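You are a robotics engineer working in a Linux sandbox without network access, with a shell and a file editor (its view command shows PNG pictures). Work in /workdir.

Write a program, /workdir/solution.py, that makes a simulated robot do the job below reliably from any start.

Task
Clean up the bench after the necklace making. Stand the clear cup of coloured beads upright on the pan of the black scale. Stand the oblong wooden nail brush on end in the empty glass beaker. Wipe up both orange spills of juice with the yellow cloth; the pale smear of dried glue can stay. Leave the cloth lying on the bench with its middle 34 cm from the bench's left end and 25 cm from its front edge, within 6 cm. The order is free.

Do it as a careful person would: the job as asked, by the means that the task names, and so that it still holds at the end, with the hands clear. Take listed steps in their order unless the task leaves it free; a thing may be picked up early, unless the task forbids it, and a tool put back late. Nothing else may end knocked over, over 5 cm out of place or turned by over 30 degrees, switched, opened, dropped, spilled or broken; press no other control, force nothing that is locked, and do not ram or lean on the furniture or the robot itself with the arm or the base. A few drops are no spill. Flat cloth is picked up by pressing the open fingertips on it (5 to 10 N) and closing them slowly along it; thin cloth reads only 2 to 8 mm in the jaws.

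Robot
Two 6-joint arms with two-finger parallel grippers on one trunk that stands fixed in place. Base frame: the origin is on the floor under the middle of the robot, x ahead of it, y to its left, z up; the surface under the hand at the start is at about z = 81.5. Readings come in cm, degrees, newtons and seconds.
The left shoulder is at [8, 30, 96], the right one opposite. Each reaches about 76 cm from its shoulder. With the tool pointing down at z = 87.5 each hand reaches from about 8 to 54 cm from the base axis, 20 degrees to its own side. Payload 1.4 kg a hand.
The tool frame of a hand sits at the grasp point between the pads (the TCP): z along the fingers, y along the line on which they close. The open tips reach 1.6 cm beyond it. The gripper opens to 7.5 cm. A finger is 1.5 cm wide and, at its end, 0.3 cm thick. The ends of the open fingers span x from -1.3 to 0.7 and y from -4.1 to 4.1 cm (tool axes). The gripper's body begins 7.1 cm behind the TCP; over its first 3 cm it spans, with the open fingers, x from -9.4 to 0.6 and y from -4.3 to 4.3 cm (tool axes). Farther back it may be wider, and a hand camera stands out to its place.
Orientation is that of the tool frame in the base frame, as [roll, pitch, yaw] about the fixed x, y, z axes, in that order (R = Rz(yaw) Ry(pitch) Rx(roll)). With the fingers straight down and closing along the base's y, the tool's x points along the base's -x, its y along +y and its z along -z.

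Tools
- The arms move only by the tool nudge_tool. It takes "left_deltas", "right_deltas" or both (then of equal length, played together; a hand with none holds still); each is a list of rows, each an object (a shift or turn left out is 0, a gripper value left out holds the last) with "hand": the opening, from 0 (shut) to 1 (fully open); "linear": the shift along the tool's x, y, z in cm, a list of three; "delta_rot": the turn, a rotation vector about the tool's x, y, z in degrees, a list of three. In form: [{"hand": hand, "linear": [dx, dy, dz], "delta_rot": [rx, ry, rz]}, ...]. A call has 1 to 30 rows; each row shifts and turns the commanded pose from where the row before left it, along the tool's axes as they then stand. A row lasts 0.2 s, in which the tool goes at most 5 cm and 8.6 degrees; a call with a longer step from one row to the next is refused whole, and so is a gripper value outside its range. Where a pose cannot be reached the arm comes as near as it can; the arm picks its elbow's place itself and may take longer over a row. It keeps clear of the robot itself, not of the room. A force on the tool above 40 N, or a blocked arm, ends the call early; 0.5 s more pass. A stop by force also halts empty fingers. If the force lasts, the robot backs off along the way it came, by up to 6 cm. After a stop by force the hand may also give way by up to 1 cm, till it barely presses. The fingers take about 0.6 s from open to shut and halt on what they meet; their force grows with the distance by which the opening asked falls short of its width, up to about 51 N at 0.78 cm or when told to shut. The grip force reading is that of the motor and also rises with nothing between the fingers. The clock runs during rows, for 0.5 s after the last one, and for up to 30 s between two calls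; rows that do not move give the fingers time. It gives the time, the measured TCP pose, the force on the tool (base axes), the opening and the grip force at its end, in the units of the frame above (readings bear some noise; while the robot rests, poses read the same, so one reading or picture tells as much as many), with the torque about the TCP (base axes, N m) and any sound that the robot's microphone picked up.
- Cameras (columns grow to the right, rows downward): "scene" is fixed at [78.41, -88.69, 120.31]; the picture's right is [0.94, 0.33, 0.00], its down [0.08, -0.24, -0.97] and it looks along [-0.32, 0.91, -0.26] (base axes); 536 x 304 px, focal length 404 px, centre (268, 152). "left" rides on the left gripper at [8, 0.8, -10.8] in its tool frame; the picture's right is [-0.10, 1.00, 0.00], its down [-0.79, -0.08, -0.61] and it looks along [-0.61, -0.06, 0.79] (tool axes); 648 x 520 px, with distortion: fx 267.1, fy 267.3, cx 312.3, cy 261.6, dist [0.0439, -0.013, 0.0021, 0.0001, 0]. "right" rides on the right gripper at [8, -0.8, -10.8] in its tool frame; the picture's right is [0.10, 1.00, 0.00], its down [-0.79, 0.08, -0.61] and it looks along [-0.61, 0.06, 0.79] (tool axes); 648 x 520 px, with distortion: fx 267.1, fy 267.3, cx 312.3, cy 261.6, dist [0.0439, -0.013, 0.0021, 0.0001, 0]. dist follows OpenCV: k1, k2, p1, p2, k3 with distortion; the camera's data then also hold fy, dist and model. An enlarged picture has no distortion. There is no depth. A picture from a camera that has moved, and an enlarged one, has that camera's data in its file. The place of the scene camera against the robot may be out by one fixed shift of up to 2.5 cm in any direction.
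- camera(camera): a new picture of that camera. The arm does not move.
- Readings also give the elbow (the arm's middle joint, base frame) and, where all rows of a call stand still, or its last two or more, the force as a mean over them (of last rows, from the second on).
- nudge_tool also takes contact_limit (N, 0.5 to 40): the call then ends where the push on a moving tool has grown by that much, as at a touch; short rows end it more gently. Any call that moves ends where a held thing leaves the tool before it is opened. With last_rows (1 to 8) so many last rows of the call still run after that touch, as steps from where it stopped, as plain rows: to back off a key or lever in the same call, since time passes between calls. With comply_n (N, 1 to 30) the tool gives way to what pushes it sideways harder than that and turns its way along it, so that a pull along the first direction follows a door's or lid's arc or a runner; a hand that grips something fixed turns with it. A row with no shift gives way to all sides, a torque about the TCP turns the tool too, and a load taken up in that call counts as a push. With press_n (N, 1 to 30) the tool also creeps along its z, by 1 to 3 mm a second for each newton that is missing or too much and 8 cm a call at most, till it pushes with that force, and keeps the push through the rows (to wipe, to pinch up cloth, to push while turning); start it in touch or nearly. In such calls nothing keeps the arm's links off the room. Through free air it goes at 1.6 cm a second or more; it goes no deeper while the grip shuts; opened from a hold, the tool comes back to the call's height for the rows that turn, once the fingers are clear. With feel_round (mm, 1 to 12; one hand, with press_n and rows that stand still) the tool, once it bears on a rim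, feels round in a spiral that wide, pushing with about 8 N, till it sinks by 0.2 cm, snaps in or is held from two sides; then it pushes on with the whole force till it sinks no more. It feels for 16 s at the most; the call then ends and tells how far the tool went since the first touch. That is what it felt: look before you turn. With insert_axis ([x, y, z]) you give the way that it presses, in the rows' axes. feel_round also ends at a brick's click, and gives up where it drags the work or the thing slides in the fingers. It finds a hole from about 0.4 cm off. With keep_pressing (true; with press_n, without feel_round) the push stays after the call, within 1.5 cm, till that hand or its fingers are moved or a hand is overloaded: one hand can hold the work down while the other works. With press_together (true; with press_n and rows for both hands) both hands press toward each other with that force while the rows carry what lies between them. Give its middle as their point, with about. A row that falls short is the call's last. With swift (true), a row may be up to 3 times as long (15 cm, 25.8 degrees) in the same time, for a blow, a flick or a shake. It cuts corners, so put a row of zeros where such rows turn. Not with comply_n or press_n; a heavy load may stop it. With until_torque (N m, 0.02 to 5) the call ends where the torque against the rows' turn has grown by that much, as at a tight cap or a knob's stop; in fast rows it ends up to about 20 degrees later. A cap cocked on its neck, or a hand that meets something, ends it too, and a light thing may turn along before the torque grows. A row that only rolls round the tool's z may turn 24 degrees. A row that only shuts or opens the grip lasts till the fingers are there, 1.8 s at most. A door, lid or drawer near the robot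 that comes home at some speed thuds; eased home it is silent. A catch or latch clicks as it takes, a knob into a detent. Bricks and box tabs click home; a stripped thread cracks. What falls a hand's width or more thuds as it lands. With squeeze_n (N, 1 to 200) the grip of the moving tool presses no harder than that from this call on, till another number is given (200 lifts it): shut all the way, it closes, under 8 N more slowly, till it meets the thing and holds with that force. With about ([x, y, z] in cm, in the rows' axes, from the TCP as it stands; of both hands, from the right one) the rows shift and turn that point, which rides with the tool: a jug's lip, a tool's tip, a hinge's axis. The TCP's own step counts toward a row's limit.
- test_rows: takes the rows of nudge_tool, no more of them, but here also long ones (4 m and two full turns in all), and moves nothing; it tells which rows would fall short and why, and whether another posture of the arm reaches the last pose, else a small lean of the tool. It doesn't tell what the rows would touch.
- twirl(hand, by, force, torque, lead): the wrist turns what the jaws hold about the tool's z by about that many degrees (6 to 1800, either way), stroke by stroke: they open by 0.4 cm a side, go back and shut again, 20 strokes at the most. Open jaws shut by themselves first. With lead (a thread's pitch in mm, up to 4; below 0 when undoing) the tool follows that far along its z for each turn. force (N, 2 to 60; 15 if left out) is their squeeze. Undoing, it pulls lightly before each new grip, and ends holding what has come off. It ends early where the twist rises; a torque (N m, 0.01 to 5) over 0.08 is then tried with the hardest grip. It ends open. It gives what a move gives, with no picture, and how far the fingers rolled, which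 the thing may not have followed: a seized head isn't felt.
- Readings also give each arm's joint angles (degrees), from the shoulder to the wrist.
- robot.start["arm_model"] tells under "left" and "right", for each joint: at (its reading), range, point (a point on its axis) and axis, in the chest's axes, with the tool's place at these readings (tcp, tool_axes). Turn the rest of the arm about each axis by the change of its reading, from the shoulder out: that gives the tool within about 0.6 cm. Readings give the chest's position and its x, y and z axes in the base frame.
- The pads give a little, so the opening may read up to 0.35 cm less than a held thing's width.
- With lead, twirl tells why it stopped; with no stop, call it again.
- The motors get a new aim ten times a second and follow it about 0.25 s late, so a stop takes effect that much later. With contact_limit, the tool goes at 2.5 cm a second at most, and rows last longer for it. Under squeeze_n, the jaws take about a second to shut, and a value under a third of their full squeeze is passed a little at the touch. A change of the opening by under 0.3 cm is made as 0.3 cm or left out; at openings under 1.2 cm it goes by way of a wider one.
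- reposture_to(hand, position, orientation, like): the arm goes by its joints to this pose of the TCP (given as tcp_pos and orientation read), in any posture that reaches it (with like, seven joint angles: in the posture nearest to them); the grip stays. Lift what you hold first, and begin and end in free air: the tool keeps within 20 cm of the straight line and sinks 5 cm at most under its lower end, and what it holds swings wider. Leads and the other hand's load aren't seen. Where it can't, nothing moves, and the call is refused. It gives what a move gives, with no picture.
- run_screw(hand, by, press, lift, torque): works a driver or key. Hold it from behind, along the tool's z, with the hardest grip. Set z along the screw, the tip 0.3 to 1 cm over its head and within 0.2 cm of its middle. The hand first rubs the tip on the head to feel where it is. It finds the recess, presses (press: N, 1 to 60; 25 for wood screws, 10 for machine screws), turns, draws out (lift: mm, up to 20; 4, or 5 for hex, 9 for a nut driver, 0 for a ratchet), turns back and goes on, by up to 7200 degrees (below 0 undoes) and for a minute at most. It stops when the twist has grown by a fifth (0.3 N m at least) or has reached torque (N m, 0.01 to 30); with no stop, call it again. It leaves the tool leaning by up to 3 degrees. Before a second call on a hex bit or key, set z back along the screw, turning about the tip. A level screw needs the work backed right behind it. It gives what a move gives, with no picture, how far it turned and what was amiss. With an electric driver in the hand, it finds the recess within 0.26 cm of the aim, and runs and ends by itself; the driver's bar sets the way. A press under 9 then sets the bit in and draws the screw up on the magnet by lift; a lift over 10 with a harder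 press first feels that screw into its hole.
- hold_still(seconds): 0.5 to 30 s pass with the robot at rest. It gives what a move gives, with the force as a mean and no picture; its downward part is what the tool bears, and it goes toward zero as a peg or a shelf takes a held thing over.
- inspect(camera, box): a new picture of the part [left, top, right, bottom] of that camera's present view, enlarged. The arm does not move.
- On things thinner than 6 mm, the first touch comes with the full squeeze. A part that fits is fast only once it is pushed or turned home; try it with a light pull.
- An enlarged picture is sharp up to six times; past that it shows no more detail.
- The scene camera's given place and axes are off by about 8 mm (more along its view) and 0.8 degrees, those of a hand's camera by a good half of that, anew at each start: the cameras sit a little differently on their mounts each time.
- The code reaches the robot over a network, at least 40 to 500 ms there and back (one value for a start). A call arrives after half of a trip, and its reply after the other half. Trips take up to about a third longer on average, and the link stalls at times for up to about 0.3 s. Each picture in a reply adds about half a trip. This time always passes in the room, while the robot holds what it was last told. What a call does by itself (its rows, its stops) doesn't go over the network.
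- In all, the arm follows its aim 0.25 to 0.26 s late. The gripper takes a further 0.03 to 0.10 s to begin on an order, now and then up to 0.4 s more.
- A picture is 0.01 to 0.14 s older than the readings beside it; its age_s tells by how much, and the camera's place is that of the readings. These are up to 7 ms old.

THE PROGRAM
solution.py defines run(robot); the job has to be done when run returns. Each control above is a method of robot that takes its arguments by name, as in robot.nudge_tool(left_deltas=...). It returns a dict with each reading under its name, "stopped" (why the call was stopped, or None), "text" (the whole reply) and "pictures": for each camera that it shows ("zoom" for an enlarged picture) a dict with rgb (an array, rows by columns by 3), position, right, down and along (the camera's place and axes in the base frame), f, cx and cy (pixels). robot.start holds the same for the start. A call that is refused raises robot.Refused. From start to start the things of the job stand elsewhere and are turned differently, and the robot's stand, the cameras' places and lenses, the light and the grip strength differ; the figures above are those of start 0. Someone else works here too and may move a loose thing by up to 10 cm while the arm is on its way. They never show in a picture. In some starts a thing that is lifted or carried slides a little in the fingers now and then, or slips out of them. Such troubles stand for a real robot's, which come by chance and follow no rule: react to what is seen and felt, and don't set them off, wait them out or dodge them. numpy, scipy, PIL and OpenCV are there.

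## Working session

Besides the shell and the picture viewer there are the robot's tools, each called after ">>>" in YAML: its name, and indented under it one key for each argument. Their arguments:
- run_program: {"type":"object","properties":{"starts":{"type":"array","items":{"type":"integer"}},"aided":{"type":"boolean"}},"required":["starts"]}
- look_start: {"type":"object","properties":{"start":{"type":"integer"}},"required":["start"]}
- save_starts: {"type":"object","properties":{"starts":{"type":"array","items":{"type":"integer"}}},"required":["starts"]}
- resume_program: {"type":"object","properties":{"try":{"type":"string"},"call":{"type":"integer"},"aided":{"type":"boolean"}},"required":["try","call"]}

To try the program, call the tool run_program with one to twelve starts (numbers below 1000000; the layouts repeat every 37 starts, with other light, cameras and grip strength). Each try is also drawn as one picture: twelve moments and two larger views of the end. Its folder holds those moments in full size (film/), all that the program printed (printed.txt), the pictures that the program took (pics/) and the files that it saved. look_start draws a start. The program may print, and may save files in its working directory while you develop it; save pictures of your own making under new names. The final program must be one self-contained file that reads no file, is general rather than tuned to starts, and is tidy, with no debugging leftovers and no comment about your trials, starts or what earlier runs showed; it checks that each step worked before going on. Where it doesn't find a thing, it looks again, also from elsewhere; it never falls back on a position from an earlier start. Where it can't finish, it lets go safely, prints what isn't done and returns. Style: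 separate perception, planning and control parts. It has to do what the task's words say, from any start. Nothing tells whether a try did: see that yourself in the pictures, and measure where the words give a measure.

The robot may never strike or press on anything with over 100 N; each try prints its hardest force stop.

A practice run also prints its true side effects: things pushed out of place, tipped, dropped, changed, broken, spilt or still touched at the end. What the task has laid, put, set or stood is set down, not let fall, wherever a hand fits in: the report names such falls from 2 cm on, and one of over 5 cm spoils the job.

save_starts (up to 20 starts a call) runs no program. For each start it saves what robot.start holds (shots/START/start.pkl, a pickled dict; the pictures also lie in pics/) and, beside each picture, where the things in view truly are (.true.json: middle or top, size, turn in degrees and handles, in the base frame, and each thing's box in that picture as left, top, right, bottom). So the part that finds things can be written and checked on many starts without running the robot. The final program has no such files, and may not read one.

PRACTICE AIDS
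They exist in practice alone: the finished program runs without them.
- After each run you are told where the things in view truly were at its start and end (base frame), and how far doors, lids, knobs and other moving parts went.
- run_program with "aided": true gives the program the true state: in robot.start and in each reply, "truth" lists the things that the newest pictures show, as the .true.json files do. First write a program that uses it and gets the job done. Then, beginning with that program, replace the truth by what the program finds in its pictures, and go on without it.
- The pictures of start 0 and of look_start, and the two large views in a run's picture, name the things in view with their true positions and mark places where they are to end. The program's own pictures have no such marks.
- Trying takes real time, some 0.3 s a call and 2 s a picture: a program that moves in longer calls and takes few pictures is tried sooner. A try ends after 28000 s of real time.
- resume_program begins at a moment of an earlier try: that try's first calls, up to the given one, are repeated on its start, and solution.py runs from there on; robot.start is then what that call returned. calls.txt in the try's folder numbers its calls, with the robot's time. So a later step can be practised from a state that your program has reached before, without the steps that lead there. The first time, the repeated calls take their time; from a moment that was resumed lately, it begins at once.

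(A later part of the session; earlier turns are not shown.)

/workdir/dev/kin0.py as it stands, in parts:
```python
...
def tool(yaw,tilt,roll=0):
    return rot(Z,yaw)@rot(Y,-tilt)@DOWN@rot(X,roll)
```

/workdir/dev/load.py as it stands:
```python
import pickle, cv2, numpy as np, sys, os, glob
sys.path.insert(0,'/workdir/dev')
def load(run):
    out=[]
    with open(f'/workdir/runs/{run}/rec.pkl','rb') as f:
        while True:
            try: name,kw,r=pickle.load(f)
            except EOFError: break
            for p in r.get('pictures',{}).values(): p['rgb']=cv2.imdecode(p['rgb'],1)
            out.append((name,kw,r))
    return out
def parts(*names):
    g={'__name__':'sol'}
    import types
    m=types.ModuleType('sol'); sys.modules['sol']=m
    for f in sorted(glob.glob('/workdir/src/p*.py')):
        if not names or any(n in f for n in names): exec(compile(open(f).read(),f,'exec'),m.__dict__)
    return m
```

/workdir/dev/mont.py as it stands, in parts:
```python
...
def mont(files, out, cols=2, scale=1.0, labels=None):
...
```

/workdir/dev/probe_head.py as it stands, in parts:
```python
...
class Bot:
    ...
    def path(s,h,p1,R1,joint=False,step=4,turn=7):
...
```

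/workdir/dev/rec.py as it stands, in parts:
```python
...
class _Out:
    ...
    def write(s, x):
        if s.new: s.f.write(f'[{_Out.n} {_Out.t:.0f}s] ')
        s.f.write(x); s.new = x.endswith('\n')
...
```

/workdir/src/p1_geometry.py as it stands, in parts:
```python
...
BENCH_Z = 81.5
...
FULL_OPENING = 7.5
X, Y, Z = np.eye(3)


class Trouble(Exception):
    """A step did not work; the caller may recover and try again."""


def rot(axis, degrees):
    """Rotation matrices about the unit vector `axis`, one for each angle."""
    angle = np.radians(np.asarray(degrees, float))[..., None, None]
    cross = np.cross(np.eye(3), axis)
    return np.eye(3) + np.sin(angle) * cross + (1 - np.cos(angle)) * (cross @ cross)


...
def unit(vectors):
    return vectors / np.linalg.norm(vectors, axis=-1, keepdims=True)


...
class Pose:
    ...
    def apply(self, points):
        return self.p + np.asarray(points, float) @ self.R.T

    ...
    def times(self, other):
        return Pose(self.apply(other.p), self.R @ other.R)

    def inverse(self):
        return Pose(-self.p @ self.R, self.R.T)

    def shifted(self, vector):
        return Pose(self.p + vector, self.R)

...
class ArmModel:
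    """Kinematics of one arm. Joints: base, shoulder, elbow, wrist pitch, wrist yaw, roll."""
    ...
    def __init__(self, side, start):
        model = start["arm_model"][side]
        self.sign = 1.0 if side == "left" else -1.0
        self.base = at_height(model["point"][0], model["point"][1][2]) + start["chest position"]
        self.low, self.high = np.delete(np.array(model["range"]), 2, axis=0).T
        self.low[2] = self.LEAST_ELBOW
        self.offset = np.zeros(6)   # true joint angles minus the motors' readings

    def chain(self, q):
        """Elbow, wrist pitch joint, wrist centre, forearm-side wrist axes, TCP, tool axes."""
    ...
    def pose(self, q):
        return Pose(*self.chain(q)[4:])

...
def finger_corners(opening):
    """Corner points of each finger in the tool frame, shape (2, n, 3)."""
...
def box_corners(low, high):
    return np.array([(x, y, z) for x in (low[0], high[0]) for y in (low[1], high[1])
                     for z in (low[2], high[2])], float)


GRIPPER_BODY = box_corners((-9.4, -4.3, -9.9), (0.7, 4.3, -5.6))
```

View /workdir/view/a.png

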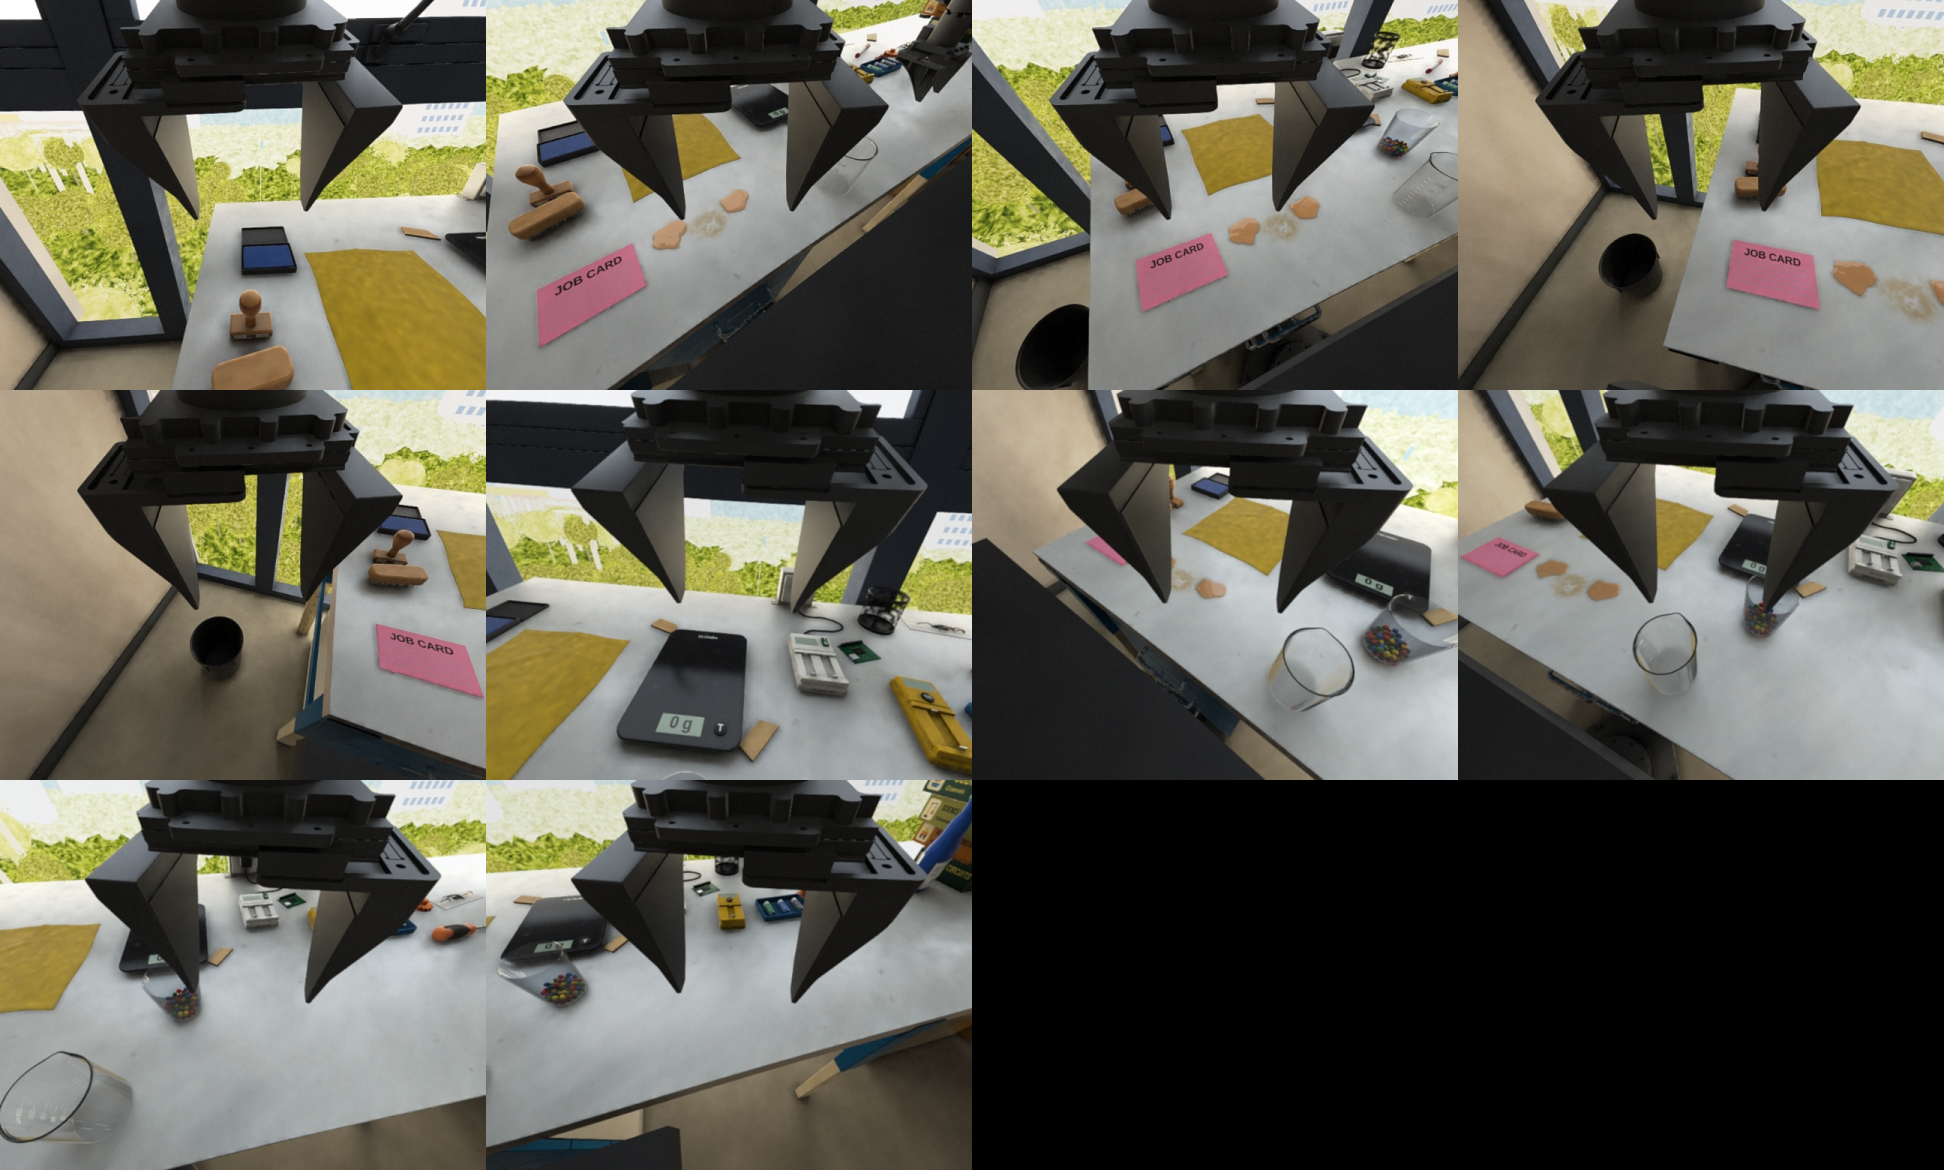

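```bash
cd /workdir && cat > src/p2a_views.py <<'E'


# ======================================================================================
# Perception: pictures and where they were taken from
# ======================================================================================

def sample(image, pixels):
    """Bilinear values of an image at pixel positions (..., 2)."""
    flat = np.asarray(pixels, np.float32).reshape(-1, 2)
    padded = np.resize(flat, (len(flat) // 1000 + 1, 1000, 2))
    values = cv2.remap(image, padded, None, cv2.INTER_LINEAR).reshape(-1, *image.shape[2:])
    return values[:len(flat)].reshape(*pixels.shape[:-1], *image.shape[2:])


def disc(radius):
    return cv2.getStructuringElement(cv2.MORPH_ELLIPSE, (2 * int(radius) + 1,) * 2)


def ramp(value, zero, one):
    return np.clip((value - zero) / (one - zero), 0, 1).astype(np.float32)


class View:
    """One picture of a hand camera. Its place follows the present calibration of its arm."""

    def __init__(self, picture, model, joints, opening):
        self.model, self.joints, self.opening = model, joints, opening
        self.rgb = picture["rgb"]
        self.matrix = np.array([[picture["f"], 0, picture["cx"]],
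                                [0, picture.get("fy", picture["f"]), picture["cy"]], [0, 0, 1]])
        self.distortion = np.array(picture.get("dist", np.zeros(5)), float)
        axes = Rotation.from_matrix(np.transpose([picture[k] for k in ("right", "down", "along")]))
        self.mount = model.pose(joints).inverse().times(
            Pose(np.array(picture["position"]), axes.as_matrix()))
        self.relocate()
        self.free = 1 - self.silhouette([self.tool.apply(part) for part in
                                         (*finger_corners(opening), GRIPPER_BODY)], 9)
        self.lines = self.straight_edges()

    def relocate(self):
        self.tool = self.model.pose(self.joints + self.model.offset)
        self.camera = self.tool.times(self.mount.shifted(self.model.camera_shift))

    def project(self, points):
        local = self.camera.local(points)
        depth = np.maximum(local[..., 2], 1e-3)
        x, y = np.clip(local[..., 0] / depth, -9, 9), np.clip(local[..., 1] / depth, -9, 9)
        r2 = np.minimum(x * x + y * y, 3.5)
        k1, k2, p1, p2, k3 = self.distortion
        gain = 1 + r2 * (k1 + r2 * (k2 + r2 * k3))
        return np.stack([x * gain + 2 * p1 * x * y + p2 * (r2 + 2 * x * x),
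                         y * gain + 2 * p2 * x * y + p1 * (r2 + 2 * y * y)],
                        axis=-1) * np.diag(self.matrix)[:2] + self.matrix[:2, 2]

    def rays(self, pixels):
        """Unit lines of sight in the camera's axes."""
        flat = cv2.undistortPoints(np.reshape(pixels, (-1, 1, 2)).astype(float),
                                   self.matrix, self.distortion)
        return unit(np.insert(flat, 2, 1, axis=-1)).reshape(*np.shape(pixels)[:-1], 3)

    def onto(self, pixels, z):
        """Where the lines of sight meet the height z; NaN where they do not."""
        rays = self.rays(pixels) @ self.camera.R.T
        fall = np.where(rays[..., 2:] < -0.05, rays[..., 2:], np.nan)
        return self.camera.p + rays * (z - self.camera.p[2]) / fall

    def silhouette(self, parts, margin):
        """Mask of convex parts, each given by its corners, widened by `margin` pixels."""
        mask = np.zeros(self.rgb.shape[:2], np.uint8)
        for corners in parts:
            if self.camera.local(corners)[:, 2].min() > 0.5:
                cv2.fillConvexPoly(mask, cv2.convexHull(self.project(corners).astype(np.int32)), 1)
        return cv2.dilate(mask, disc(margin)).astype(np.float32)

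    def straight_edges(self):
        """End pixels of the long straight edges, without those of the hand and the cloth."""
        grey = (255 * (cv2.cvtColor(self.rgb, cv2.COLOR_RGB2GRAY) / 255) ** 0.7).astype(np.uint8)
        found = cv2.createLineSegmentDetector().detect(grey)[0]
        ends = np.zeros((0, 2, 2)) if found is None else found.reshape(-1, 2, 2).astype(float)
        yellow = cv2.inRange(cv2.cvtColor(self.rgb, cv2.COLOR_RGB2HSV), (17, 140, 50), (29, 255, 255))
        usable = self.free * (cv2.dilate(yellow, disc(3)) == 0)
        along = np.linspace(ends[:, 0], ends[:, 1], 7, axis=1)
        return ends[(np.linalg.norm(ends[:, 0] - ends[:, 1], axis=1) > 18)
                    & (sample(usable, along).mean(axis=1) > 0.7)]


def calibrate_joints(model, views):
    """Finds an arm's joint offsets: the room's edges must run along the base frame's axes."""
    owner = np.concatenate([np.full(len(view.lines), i) for i, view in enumerate(views)])
    rays = np.concatenate([view.rays(view.lines) @ view.mount.R.T for view in views])
    length = np.concatenate([np.linalg.norm(np.diff(view.lines, axis=1)[:, 0], axis=1)
                             for view in views])
    normals, middles = unit(np.cross(rays[:, 0], rays[:, 1])), unit(rays.sum(axis=1))
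    joints = np.array([view.joints for view in views])
    noise = np.radians(0.3) + 0.5 / length
    spread = np.array([1.0, 3.0, 1.5, 3.5, 0.4, 0.4])

    def misfit(guess):
        axes = (model.pose(joints + guess[:4] @ OFFSET_SHARES).R
                @ rot(X, guess[4]) @ rot(Y, guess[5]))[owner]
        slant = np.einsum("nij,nj->ni", axes, normals)
        aside = np.sqrt(np.maximum(1 - np.einsum("nij,nj->ni", axes, middles) ** 2, 0.04))
        return np.abs(slant / aside).min(axis=1)

    def residuals(guess, width):
        error = misfit(guess) / (noise + np.radians(width))
        return np.append(2 * np.sqrt(1 - np.exp(-error ** 2 / 4) + 1e-9), guess / spread)

    grid = [np.array([0, pitch, 0, roll, 0, 0], float)
            for pitch in np.arange(-7.5, 8, 1.5) for roll in np.arange(-9, 10, 1.5)]
    guess = min(grid, key=lambda g: np.sum(residuals(g, 1.2) ** 2))
    for width in (1.0, 0.4, 0.0):
        guess = least_squares(residuals, guess, args=(width,), max_nfev=30).x
    model.offset = guess[:4] @ OFFSET_SHARES
    model.camera_turn = rot(X, guess[4]) @ rot(Y, guess[5])
    for view in views:
        view.relocate()
    return guess, misfit(guess), owner, noise
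E
python - <<'E'
import re
p='/workdir/src/p1_geometry.py'; s=open(p).read()
s=s.replace("""        self.offset = np.zeros(6)   # true joint angles minus the motors' readings
""","""        self.offset = np.zeros(6)   # true joint angles minus the motors' readings
        self.camera_shift, self.camera_turn = np.zeros(3), np.eye(3)   # in the tool's axes
""")
s=s.replace('''class Trouble(Exception):''','''# How an error of the base swing, the pitch, the wrist yaw and the roll is spread over the joints.
OFFSET_SHARES = np.array([[1, 0, 0, 0, 0, 0], [0, 0, 0, 1, 0, 0],
                          [0, 0, 0, 0, 1, 0], [0, 0, 0, 0, 0, 1]], float)


class Trouble(Exception):''').replace('np.eye(3)\n\n\n# How','np.eye(3)\n\n# How')
open(p,'w').write(s)
p='/workdir/src/p2a_views.py'; s=open(p).read()
s=s.replace("self.camera = self.tool.times(self.mount.shifted(self.model.camera_shift))","self.camera = self.tool.times(Pose(self.mount.p + self.model.camera_shift,\n                                           self.model.camera_turn @ self.mount.R))")
open(p,'w').write(s)
E
cat >> dev/load.py <<'E'
import json
np.set_printoptions(suppress=True,precision=2,linewidth=200)
STARTS=[0,1,2,3,5,10,11,12,16,17,23,32]
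def truth(n):
    d={}
    for f in glob.glob(f'/workdir/shots/{n%37}/pics/*.true.json'):
        d.update({t['name']:t for t in json.load(open(f))['things']})
    return d
def shift(n):
    c=truth(n)['cleaning cloth']['centre']; return np.array([c[0]-56.2,c[1]-5.8,0])
def views_of(S,run,start_pics=True):
    L=load(run); st=L[0][2]; M={s:S.ArmModel(s,st) for s in S.SIDES}; V={s:[] for s in S.SIDES}; last=st
    for i,(n,k,r) in enumerate(L):
        if 'time' in r: last=r
        for c,p in r.get('pictures',{}).items():
            if c in M and (i or start_pics):
                v=S.View(p,M[c],np.delete(last[c+'_joint angles'],2),last[c+'_gripper_width']); v.call=i; v.side=c; v.state=last; V[c].append(v)
    return M,V
E
cat > /tmp/t.py <<'E'
import sys,time; sys.path.insert(0,'/workdir/dev')
from load import *
S=parts()
from scipy.optimize import least_squares
for n in STARTS:
    M,V=views_of(S,f'009_start{n}')
    for s in S.SIDES:
        t=time.time(); g,e,o,nz=S.calibrate_joints(M[s],V[s]); t=time.time()-t
        out=[]
        for v in V[s]:
            r=v.rays(v.lines)@v.camera.R.T; N=S.unit(np.cross(r[:,0],r[:,1])); mid=S.unit(r.sum(1)); L=np.linalg.norm(v.lines[:,0]-v.lines[:,1],axis=1)
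            def f(w):
                D=S.Rotation.from_rotvec(w,degrees=True).as_matrix(); e=np.abs(N@D.T/np.sqrt(np.maximum(1-mid**2,.04))).min(1)/(np.radians(.3)+.5/L)
                return np.append(2*np.sqrt(1-np.exp(-e**2/4)+1e-9),w/1.5)
            w=least_squares(f,np.zeros(3)).x; out.append(v.tool.R.T@w)
        print(n,s[0],g.round(1),'in',(e<2*nz).sum(),'/',len(e),'%.1fs'%t,'per view |d|',np.linalg.norm(out,axis=1).round(1),'pitch',np.array(out)[:,1].round(1))
E
python /tmp/t.py
```

```text
0 l [-0.2  1.4 -0.5  2.8 -0.2 -0.7] in 280 / 419 0.1s per view |d| [0.2 0.1 0.6 0.1 0.2 0.3] pitch [-0.   0.1  0.1  0.  -0.2 -0.2]
0 r [ 0.2  0.9  0.1  1.1  0.9 -1.2] in 234 / 433 0.2s per view |d| [0.2 0.2 0.3 0.6 0.7 0.6] pitch [-0.  -0.2  0.3 -0.1  0.  -0.1]
1 l [-0.2 -2.6 -1.  -2.9 -0.2 -0.7] in 312 / 519 0.2s per view |d| [0.4 0.2 0.2 0.4 0.2 0.1] pitch [-0.2 -0.2 -0.   0.2  0.1 -0.1]
1 r [ 0.4 -1.1  1.4 -0.5 -0.  -0.5] in 232 / 382 0.1s per view |d| [0.4 0.1 0.4 0.2 0.2 0.2] pitch [ 0.4  0.  -0.4 -0.  -0.1 -0. ]
2 l [ 0.3 -1.2  1.4  1.6 -0.2 -0.7] in 267 / 431 0.2s per view |d| [0.2 0.1 0.7 0.2 0.5 0.2] pitch [-0.1  0.1 -0.1 -0.1 -0.5 -0.1]
2 r [ 0.1 -0.2  0.4  1.8  0.4 -0.5] in 277 / 487 0.2s per view |d| [0.7 0.1 0.4 0.4 0.6 0.2] pitch [-0.2  0.1  0.  -0.2 -0.2 -0. ]
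3 l [-0.3 -3.4 -0.8 -1.2 -0.5 -0.5] in 294 / 470 0.2s per view |d| [0.1 0.2 0.5 0.3 0.5 0.3] pitch [-0.1  0.1  0.1  0.3 -0.5 -0.2]
3 r [-1.  -0.6 -1.2  4.2 -0.1 -0.9] in 279 / 473 0.2s per view |d| [0.1 0.1 0.6 0.6 0.7 0.6] pitch [-0.1 -0.  -0.2 -0.4 -0.   0.1]
5 l [ 0.3  1.2  0.2 -0.   0.4 -0.7] in 276 / 439 0.2s per view |d| [0.4 0.  0.6 0.6 0.6 0.2] pitch [-0.4 -0.  -0.1  0.5 -0.4 -0. ]
5 r [-0.4 -3.1 -2.1 -1.9 -0.  -0.3] in 246 / 414 0.2s per view |d| [0.8 0.2 0.4 0.1 0.3 0.2] pitch [-0.   0.1 -0.3  0.1 -0.3 -0.1]
10 l [-0.8  4.1 -2.9  1.6 -0.  -0.6] in 324 / 479 0.2s per view |d| [0.2 0.3 0.5 0.7 0.4 0.3] pitch [-0.2  0.2  0.1 -0.3 -0.  -0. ]
10 r [ 0.3 -0.2  0.7  2.1  0.2 -0.6] in 253 / 455 0.2s per view |d| [1.2 0.1 0.5 0.5 0.5 0.3] pitch [ 0.2  0.1  0.   0.1 -0.2 -0. ]
11 l [-0.2  1.1 -2.1 -2.9  0.1 -0.5] in 268 / 410 0.2s per view |d| [0.2 0.1 0.5 0.6 0.5 0.4] pitch [-0.1  0.1  0.3 -0.5 -0.2 -0.1]
11 r [ 0.   2.5 -0.5 -0.7  0.6 -0.8] in 248 / 462 0.2s per view |d| [0.6 0.1 0.2 0.3 0.3 0.4] pitch [ 0.5 -0.  -0.1 -0.1 -0.1 -0.1]
12 l [ 0.6  3.   1.7 -4.1  0.2 -0.2] in 289 / 438 0.2s per view |d| [0.2 0.2 0.4 0.1 0.3 0.1] pitch [-0.2  0.1  0.1 -0.1  0.1  0.1]
12 r [ 0.2  3.5 -0.3 -2.4  0.7 -0.9] in 234 / 451 0.2s per view |d| [0.4 0.1 0.4 0.6 0.4 0.5] pitch [-0.3 -0.   0.1  0.4 -0.1 -0.2]
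16 l [-0.  -1.1  0.1  0.9  0.  -0.7] in 267 / 401 0.1s per view |d| [0.2 0.2 0.4 0.5 0.5 0.4] pitch [-0.   0.1  0.1 -0.2 -0.5 -0.1]
16 r [-0.3  3.6 -0.5 -1.2  0.5 -0.6] in 219 / 404 0.2s per view |d| [0.3 0.3 0.4 0.5 0.3 0.3] pitch [-0.2  0.2  0.3 -0.3 -0.1 -0.1]
17 l [ 0.2 -1.1 -0.5  3.9  0.1 -0.8] in 248 / 348 0.2s per view |d| [0.2 0.1 0.7 0.5 0.6 0.5] pitch [-0.1  0.1  0.  -0.2 -0.2 -0.2]
17 r [ 0.5  3.1 -0.1  3.5 -0.  -0.5] in 209 / 399 0.2s per view |d| [1.7 0.1 0.3 0.7 0.4 0.6] pitch [-0.6 -0.1  0.3 -0.  -0.4  0.1]
23 l [ 0.4  3.   0.8  0.  -0.3 -0.9] in 289 / 476 0.2s per view |d| [0.4 0.1 0.5 0.4 0.4 0.1] pitch [-0.2  0.1 -0.2  0.1  0.1 -0.1]
23 r [-0.1  2.  -0.8  0.8  0.2 -1.3] in 263 / 401 0.2s per view |d| [1.2 0.3 0.5 0.4 0.4 0.2] pitch [-0.1  0.3  0.3  0.1 -0.  -0.1]
32 l [-0.5  0.9 -1.8  0.7  0.  -1. ] in 287 / 439 0.2s per view |d| [0.2 0.2 0.7 0.3 0.4 0.6] pitch [-0.1  0.  -0.  -0.  -0.3 -0. ]
32 r [-0.1  1.9 -0.7 -3.3  0.2 -0.4] in 231 / 408 0.1s per view |d| [0.1 0.2 0.2 0.4 0.2 0.4] pitch [ 0.   0.2 -0.   0.2 -0.  -0.2]
```

```bash
cd /workdir && python - <<'E'
p='/workdir/src/p1_geometry.py'; s=open(p).read()
s=s.replace("self.camera_shift, self.camera_turn = np.zeros(3), np.eye(3)   # in the tool's axes","self.camera_shift = np.zeros(3)   # true camera place minus the given one, in tool axes")
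open(p,'w').write(s)
p='/workdir/src/p2a_views.py'; s=open(p).read()
s=s.replace("self.camera = self.tool.times(Pose(self.mount.p + self.model.camera_shift,\n                                           self.model.camera_turn @ self.mount.R))","self.camera = self.tool.times(self.mount.shifted(self.model.camera_shift))")
s=s.replace("""(model.pose(joints + guess[:4] @ OFFSET_SHARES).R
                @ rot(X, guess[4]) @ rot(Y, guess[5]))[owner]""","model.pose(joints + guess @ OFFSET_SHARES).R[owner]").replace("[1.0, 3.0, 1.5, 3.5, 0.4, 0.4]","[1.0, 3.0, 1.5, 3.5]").replace("[0, pitch, 0, roll, 0, 0]","[0, pitch, 0, roll]").replace("""guess[:4] @ OFFSET_SHARES
    model.camera_turn = rot(X, guess[4]) @ rot(Y, guess[5])
""","guess @ OFFSET_SHARES\n").replace("    return guess, misfit(guess), owner, noise\n","")
open(p,'w').write(s)
E
cat > /tmp/t.py <<'E'
import sys,time; sys.path.insert(0,'/workdir/dev')
from load import *; from mont import mont
S=parts()
ims=[];lab=[]
for n in STARTS:
    M,V=views_of(S,f'009_start{n}')
    for s in S.SIDES:
        S.calibrate_joints(M[s],V[s])
        mx=np.max([v.rgb for v in V[s]],0)
        tips=V[s][0].project(V[s][0].tool.apply([[x,y*3.75,z] for y in(-1,1) for x,z in((0.5,1.5),(-.7,1.5),(.5,-1),(.5,-3))]))
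        crop=cv2.resize(mx[205:325,215:455,::-1],None,fx=2,fy=2,interpolation=cv2.INTER_CUBIC)
        for t in tips: cv2.circle(crop,(int((t[0]-215+.5)*2),int((t[1]-205+.5)*2)),2,(0,0,255),-1)
        ims.append(crop); lab.append(f'{n}{s[0]}')
mont(ims[:16],'view/a.png',4,1,lab)
E
python /tmp/t.py
```

```text
(no output)
```

View /workdir/view/a.png

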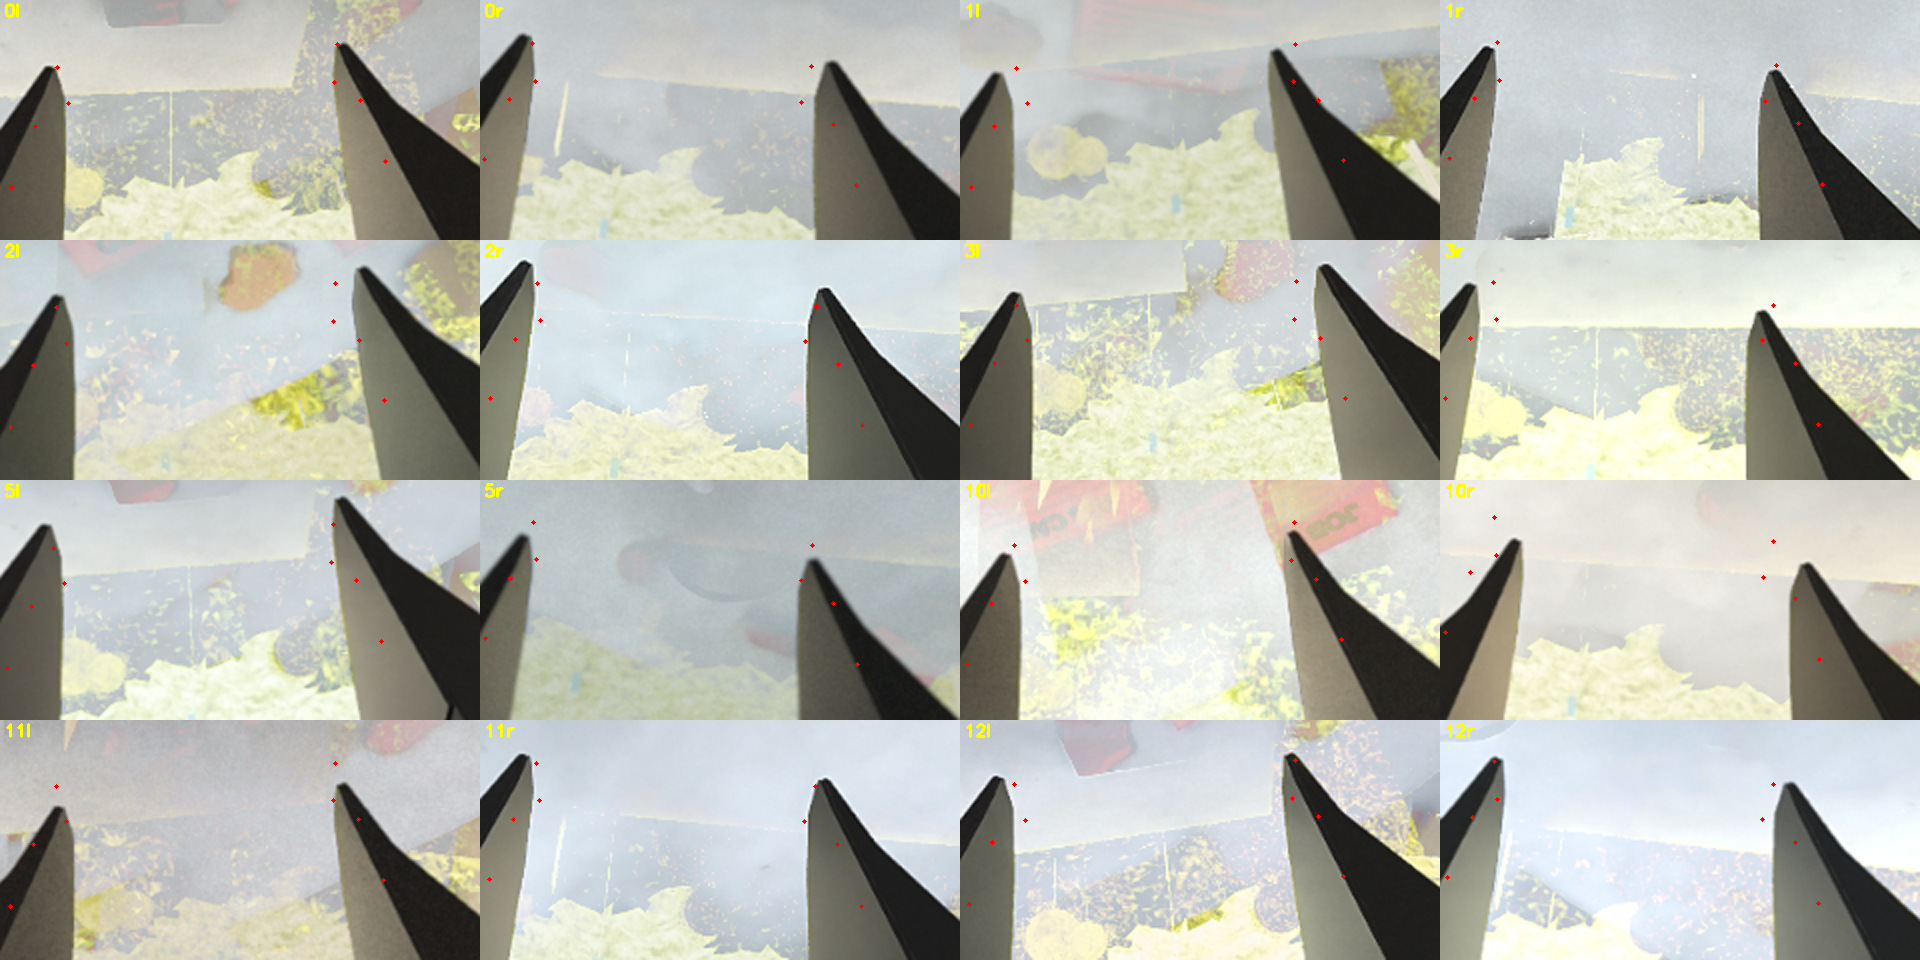

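```bash
cd /workdir && cat >> src/p2a_views.py <<'E'


def calibrate_mount(model, views):
    """Finds where the camera sits on the open hand, from the fingertips in its pictures."""
    brightest = np.max([cv2.GaussianBlur(view.rgb.max(axis=2), (3, 3), 0) for view in views], axis=0)
    view = views[-1]
    tips = np.array([(0.45, side * (view.opening / 2 + 0.1), 1.5) for side in (-1, 1)])
    seen = []
    for column, row in view.project(view.tool.apply(tips)).astype(int):
        patch = brightest[row - 30:row + 45, column - 35:column + 35]
        dark = patch < (np.percentile(patch, 3) + np.median(patch[:10])) / 2
        _, labels, stats, _ = cv2.connectedComponentsWithStats(dark.astype(np.uint8))
        if len(stats) < 2:
            return
        rows, columns = np.nonzero(labels == 1 + stats[1:, cv2.CC_STAT_AREA].argmax())
        end = rows <= rows.min() + 1
        seen.append((columns[end].mean() + column - 35, rows.min() - 0.5 + row - 30))

    def residuals(shift):
        error = view.project(view.tool.apply(tips + model.camera_shift - shift)) - seen
        return np.append(error / 0.7, shift / 0.4)

    fit = least_squares(residuals, np.zeros(3))
    if np.abs(fit.fun).max() < 5:
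        model.camera_shift = fit.x
    for view in views:
        view.relocate()
    return fit
E
python - <<'E'
p='/workdir/src/p2a_views.py'; s=open(p).read()
s=s.replace("""        self.relocate()
        self.free = 1 - self.silhouette([self.tool.apply(part) for part in
                                         (*finger_corners(opening), GRIPPER_BODY)], 9)
        self.lines = self.straight_edges()
""","""        self.relocate()
        self.lines = self.straight_edges()
""").replace("""self.model.camera_shift))

    def project""","""self.model.camera_shift))
        self.free = 1 - self.silhouette([self.tool.apply(part) for part in self.hand], 5)

    def project""").replace("self.rgb = picture[\"rgb\"]\n","self.rgb = picture[\"rgb\"]\n        self.hand = [*finger_corners(opening), GRIPPER_BODY]\n").replace("usable = self.free * (cv2.dilate(yellow, disc(3)) == 0)","usable = cv2.erode(self.free, disc(10)) * (cv2.dilate(yellow, disc(3)) == 0)")
open(p,'w').write(s)
E
cat > /tmp/t.py <<'E'
import sys,time; sys.path.insert(0,'/workdir/dev')
from load import *; from mont import mont
S=parts()
ims=[];lab=[];A={'left':[],'right':[]}
for n in STARTS:
    M,V=views_of(S,f'009_start{n}')
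    for s in S.SIDES:
        S.calibrate_joints(M[s],V[s]); f=S.calibrate_mount(M[s],V[s]); A[s].append(np.r_[f.x,f.fun[:4]])
        if n in (10,1):
            v=V[s][3]; im=v.rgb[...,::-1].copy(); im[v.free<1]=im[v.free<1]//2+np.uint8([0,0,60]); ims.append(im)
for s in A: print(s,np.mean(A[s],0),np.std(A[s],0),np.abs(A[s]).max(0))
mont(ims,'view/a.png',2,.8)
E
python /tmp/t.py
```

```text
left [-0.31 -0.03  0.32  0.18  0.19 -0.18 -0.18] [0.4  0.3  0.26 0.12 0.68 0.14 0.67] [0.95 0.57 0.94 0.4  1.47 0.35 1.37]
right [-0.26  0.04  0.3   0.16 -0.07 -0.16  0.08] [0.39 0.3  0.3  0.13 0.62 0.17 0.67] [0.78 0.75 0.81 0.35 1.43 0.42 1.53]
```

View /workdir/view/a.png

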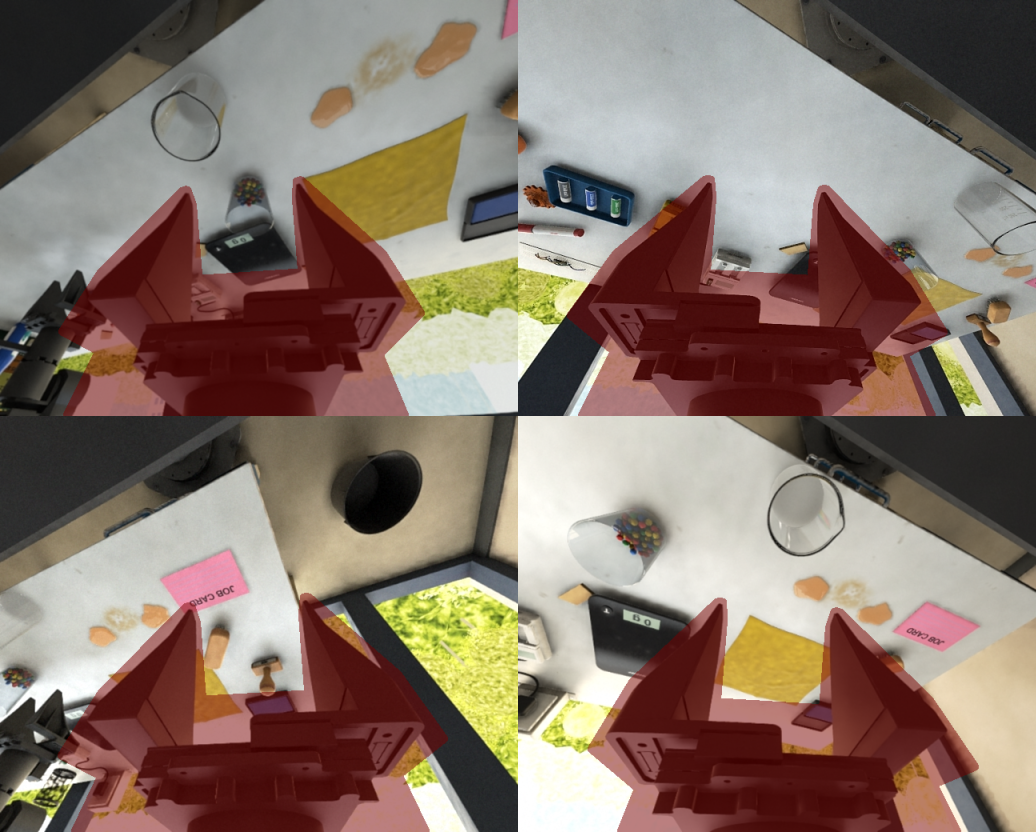

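```bash
cd /workdir && sed -i 's/(0.45, side \* (view.opening \/ 2 + 0.1), 1.5)/(0.5, side * (view.opening \/ 2 + 0.2), 1.57)/; /^    return fit$/d' src/p2a_views.py && cat >> src/p2a_views.py <<'E'


def calibrate_colour(model, views):
    """Takes the bare bench top as the camera's neutral grey."""
    spots = Grid((24, -60), (60, 60), 1.0).points(BENCH_Z)
    colours = np.concatenate([sample(view.rgb, view.project(spots))[view.sees(spots) > 0.5]
                              for view in views]).astype(float)
    colours = colours[(colours.min(axis=1) > 0.78 * colours.max(axis=1)) & (colours[:, 1] > 70)]
    model.grey = np.median(colours, axis=0)
    for view in views:
        view.relocate()


class Grid:
    """A top view of a rectangle of the bench; rows run along x and columns along y."""

    def __init__(self, low, high, cell):
        self.low, self.cell = np.array(low[:2], float), cell
        self.shape = tuple(np.ceil((np.array(high[:2]) - self.low) / cell).astype(int))

    @classmethod
    def around(cls, point, reach, cell):
        return cls(point[:2] - reach, point[:2] + reach, cell)

    def place(self, cells, z):
        return np.insert(self.low + np.asarray(cells) * self.cell, 2, z, axis=-1)

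    def points(self, z):
        return self.place(np.moveaxis(np.indices(self.shape), 0, -1), z)

    def offsets(self, reach):
        """Level offsets of the cells of a square kernel from its middle."""
        count = int(reach / self.cell) + 1
        return (np.moveaxis(np.indices((2 * count + 1,) * 2), 0, -1) - count) * self.cell
E
python - <<'E'
p='/workdir/src/p2a_views.py'; s=open(p).read()
s=s.replace("""self.hand], 5)
""","""self.hand], 5)
        self.balanced = (self.rgb / self.model.grey).astype(np.float32)
        self.hue, self.saturation, self.value = cv2.split(
            cv2.cvtColor(cv2.GaussianBlur(self.balanced, (0, 0), 0.7), cv2.COLOR_RGB2HSV))

    def sees(self, points):
        return sample(self.free, self.project(points))
""")
open(p,'w').write(s)
p='/workdir/src/p1_geometry.py'; s=open(p).read()
s=s.replace("in tool axes\n","in tool axes\n        self.grey = np.full(3, 170.0)     # how this hand's camera shows the bare bench\n")
open(p,'w').write(s)
E
cat >> dev/load.py <<'E'
def calibrated(S,run,**k):
    M,V=views_of(S,run,**k)
    for s in S.SIDES:
        sv=V[s][:6]
        S.calibrate_joints(M[s],sv); S.calibrate_mount(M[s],sv); S.calibrate_colour(M[s],sv)
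        for v in V[s]: v.relocate()
    return M,V
E
cat > /tmp/t.py <<'E'
import sys,time,warnings; sys.path.insert(0,'/workdir/dev'); warnings.simplefilter('ignore')
from load import *; from mont import mont
S=parts()
ims=[];lab=[];C={}
for n in STARTS:
    M,V=calibrated(S,f'009_start{n}'); sh=shift(n); T=truth(n)
    G=S.Grid(np.array([14,-45])+sh[:2],np.array([78,46])+sh[:2],0.2); P=G.points(81.5)
    acc=0;W=0
    for v in V['left']+V['right']:
        d=np.linalg.norm(P-v.camera.p,axis=-1); w=(v.sees(P)>.99)*(((v.camera.p[2]-81.5)/d**3*900)**3)
        acc=acc+S.sample(v.balanced,v.project(P))*w[...,None]; W=W+w
    ims.append((acc/(W[...,None]+1e-12)*170).clip(0,255).astype(np.uint8)[::-1,::-1,::-1]); lab.append(n)
    pts=dict(cloth=([56,6,81.7],6),spill1=([32,16,81.6],1.2),spill2=([32,4,81.6],1.2),glue=([32,9.7,81.5],2),card=([31,27,81.6],1.5),brush=(np.array(T['nail brush']['centre'])+[0,0,1.7]-sh,1),offcut=([52,-34,82.1],.6),knob=([53,30,88],.5),bench=([26,-40,81.5],5),scale=([58,-23,83.3],4))
    for k,(c,r) in pts.items():
        Q=np.array(c)+sh+np.random.uniform(-r,r,(60,3))*[1,1,0]
        for v in V['left']+V['right']:
            if v.sees(Q).min()>.99 and np.linalg.norm(Q[0]-v.camera.p)<50:
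                u=v.project(Q); C.setdefault(k,[]).append([np.median(S.sample(a,u)) for a in(v.hue,v.saturation,v.value)]+[np.percentile(S.sample(v.saturation,u),90)])
    print(n,M['left'].grey,M['right'].grey)
for k,a in C.items():
    q=np.percentile(a,[2,15,50,85,98],axis=0); print(k,len(a),'h',q[:,0].round(),'s',q[:,1],'v',q[:,2],'s90',q[:,3])
mont(ims,'view/a.png',4,1,lab)
E
python /tmp/t.py
```

```text
0 [158. 160. 157.] [162. 167. 166.]
1 [161. 166. 164.] [178. 184. 186.]
2 [168. 177. 177.] [183. 191. 194.]
3 [172. 177. 178.] [176. 183. 174.]
5 [170. 176. 178.] [153. 160. 158.]
10 [207. 208. 201.] [194. 192. 182.]
11 [169. 169. 170.] [174. 181. 186.]
12 [177. 184. 193.] [193. 204. 213.]
16 [162. 174. 182.] [175. 182. 186.]
17 [133. 132. 131.] [163. 170. 172.]
23 [167. 171. 167.] [163. 171. 171.]
32 [161. 164. 163.] [167. 172. 171.]
cloth 13 h [44. 45. 45. 46. 46.] s [0.68 0.71 0.72 0.75 0.76] v [0.83 0.86 0.94 1.01 1.02] s90 [0.7  0.73 0.75 0.77 0.79]
spill1 44 h [ 27.  28.  29. 130. 199.] s [0.01 0.02 0.36 0.49 0.54] v [0.89 0.97 1.02 1.11 1.18] s90 [0.06 0.39 0.49 0.52 0.55]
spill2 50 h [ 27.  28.  37.  87. 242.] s [0.   0.02 0.09 0.43 0.51] v [0.82 0.91 1.02 1.09 1.2 ] s90 [0.02 0.09 0.44 0.53 0.55]
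glue 43 h [34. 36. 37. 40. 45.] s [0.06 0.09 0.12 0.15 0.18] v [0.84 0.93 1.01 1.1  1.15] s90 [0.13 0.16 0.19 0.22 0.25]
card 42 h [337. 338. 340. 342. 345.] s [0.37 0.38 0.4  0.42 0.45] v [1.05 1.1  1.12 1.19 1.23] s90 [0.39 0.41 0.42 0.44 0.46]
brush 41 h [28. 28. 29. 29. 30.] s [0.41 0.43 0.45 0.49 0.5 ] v [0.79 0.89 0.96 1.01 1.08] s90 [0.42 0.44 0.49 0.52 0.59]
offcut 33 h [33. 34. 34. 36. 37.] s [0.28 0.38 0.39 0.42 0.42] v [0.8  0.91 0.95 1.07 1.12] s90 [0.38 0.39 0.4  0.42 0.43]
knob 25 h [18. 25. 27. 28. 29.] s [0.35 0.4  0.57 0.6  0.63] v [0.42 0.49 0.67 0.86 0.94] s90 [0.44 0.51 0.6  0.62 0.66]
bench 25 h [ 57. 186. 221. 234. 268.] s [0.01 0.01 0.02 0.03 0.04] v [0.88 0.95 1.02 1.06 1.15] s90 [0.01 0.02 0.03 0.04 0.05]
scale 12 h [215. 221. 223. 229. 247.] s [0.07 0.08 0.1  0.11 0.12] v [0.14 0.28 0.41 0.44 0.48] s90 [0.09 0.09 0.11 0.12 0.12]
```

View /workdir/view/a.png

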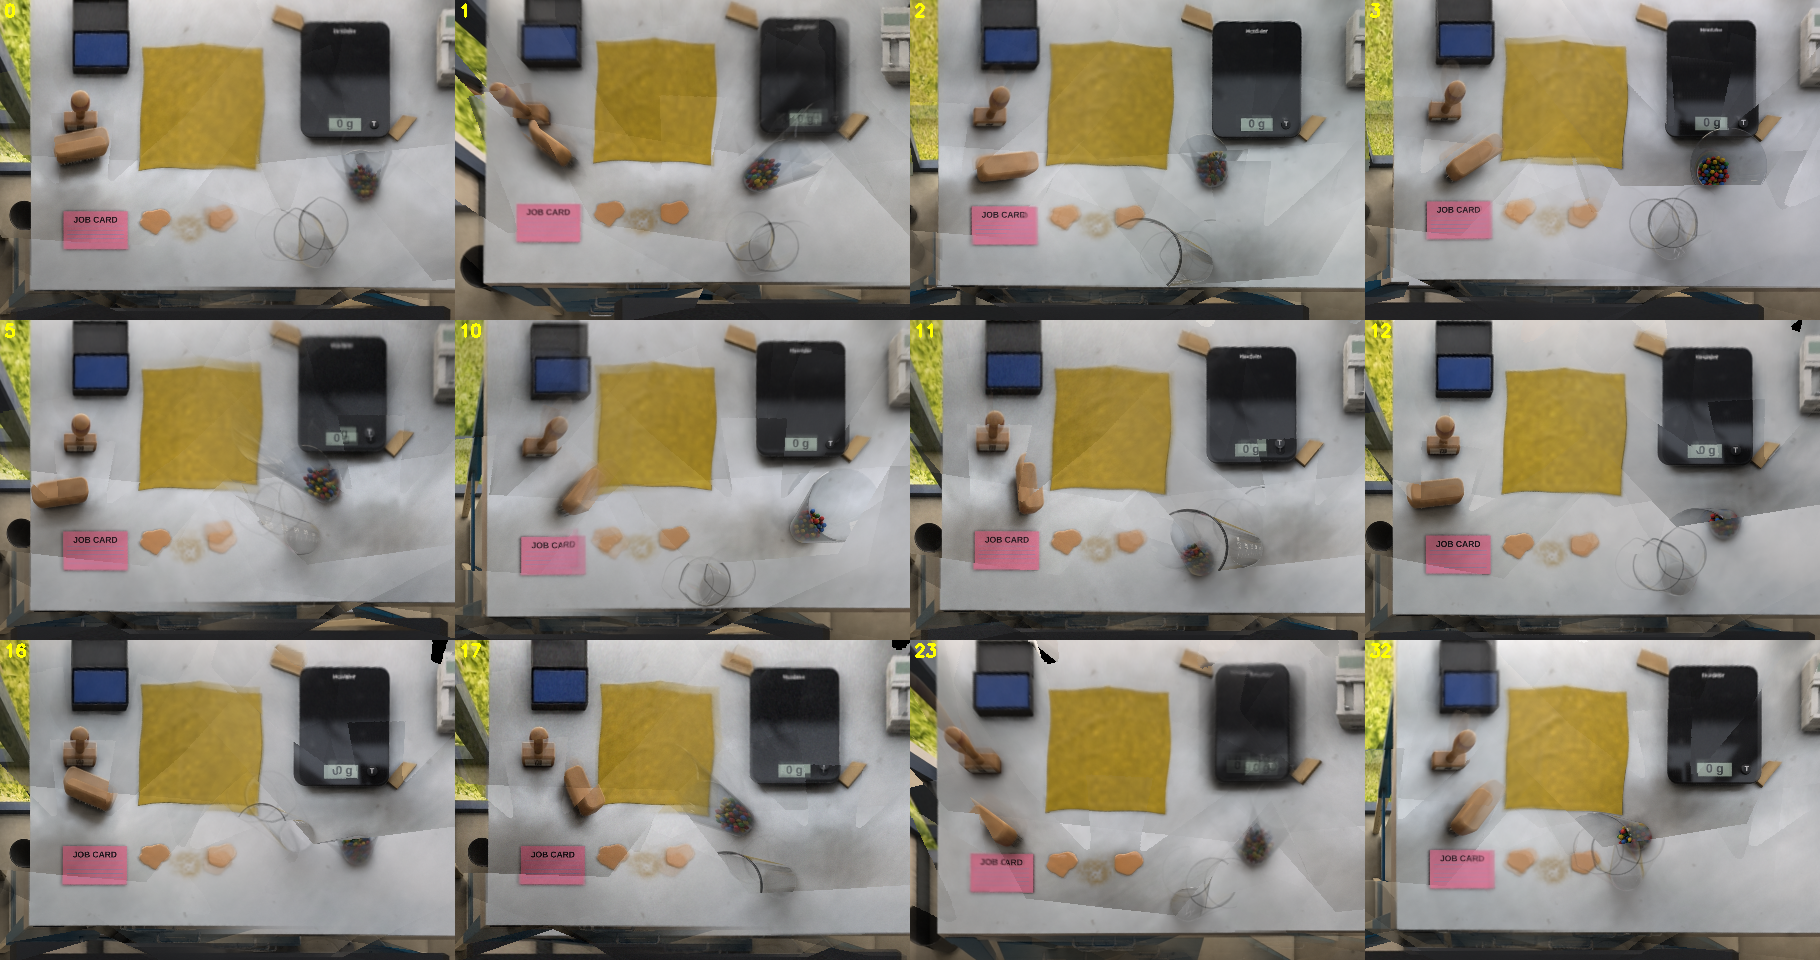

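```bash
cd /workdir && cat > /tmp/t.py <<'E'
import sys,time,warnings; sys.path.insert(0,'/workdir/dev'); warnings.simplefilter('ignore')
from load import *; from mont import mont
S=parts()
ims=[];lab=[]
def crop(v,c,r,n=300):
    c=np.array(c,float); z=S.unit(c-v.camera.p); x=S.unit(np.cross(z,[0,0,1.])); y=np.cross(z,x); g=np.linspace(-r,r,n)
    P=c+g[None,:,None]*x+g[:,None,None]*y
    return (S.sample(v.balanced,v.project(P))*170).clip(0,255).astype(np.uint8)[...,::-1].copy(),P
R={k:[] for k in('nail brush','lab beaker','bead cup')}
for n in (0,1,2,5,11,16,23):
    M,V=calibrated(S,f'009_start{n}'); T=truth(n)
    for k in R:
        c=np.array(T[k]['centre'])
        for v in V['left']+V['right']:
            if v.sees(c+S.box_corners([-3,-3,-2],[3,3,3])).min()>.99: R[k].append((np.linalg.norm(c-v.camera.p),crop(v,c,7)[0],f'{n} {v.side[0]}{v.call}'))
for k in R:
    a=sorted(R[k],key=lambda t:t[0]); a=[a[i] for i in (0,1,2,4,6,9)]
    ims+=[t[1] for t in a]; lab+=[t[2]+' %.0f'%t[0] for t in a]
mont(ims,'view/a.png',6,1,lab)
print(T['nail brush'],T['lab beaker'],T['bead cup'])
E
python /tmp/t.py
```

```text
{'name': 'nail brush', 'centre': [45.2, 51.7, 83.2], 'size': [9.5, 3.6, 3.4], 'yaw': 53.0, 'tilt': 0, 'foot_top_z': [81.5, 84.9], 'box': [558, 198, 652, 296]} {'name': 'lab beaker', 'centre': [30.7, 15.0, 86.2], 'size': [7.5, 7.1, 9.5], 'yaw': 98.0, 'tilt': 0, 'foot_top_z': [81.5, 91.0], 'box': [-27, -9, 65, 153]} {'name': 'bead cup', 'centre': [41.1, 1.8, 85.8], 'size': [7.6, 7.4, 8.5], 'yaw': -106.0, 'tilt': 0, 'foot_top_z': [81.5, 90.0], 'box': [-27, 266, -20, 287]}
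```

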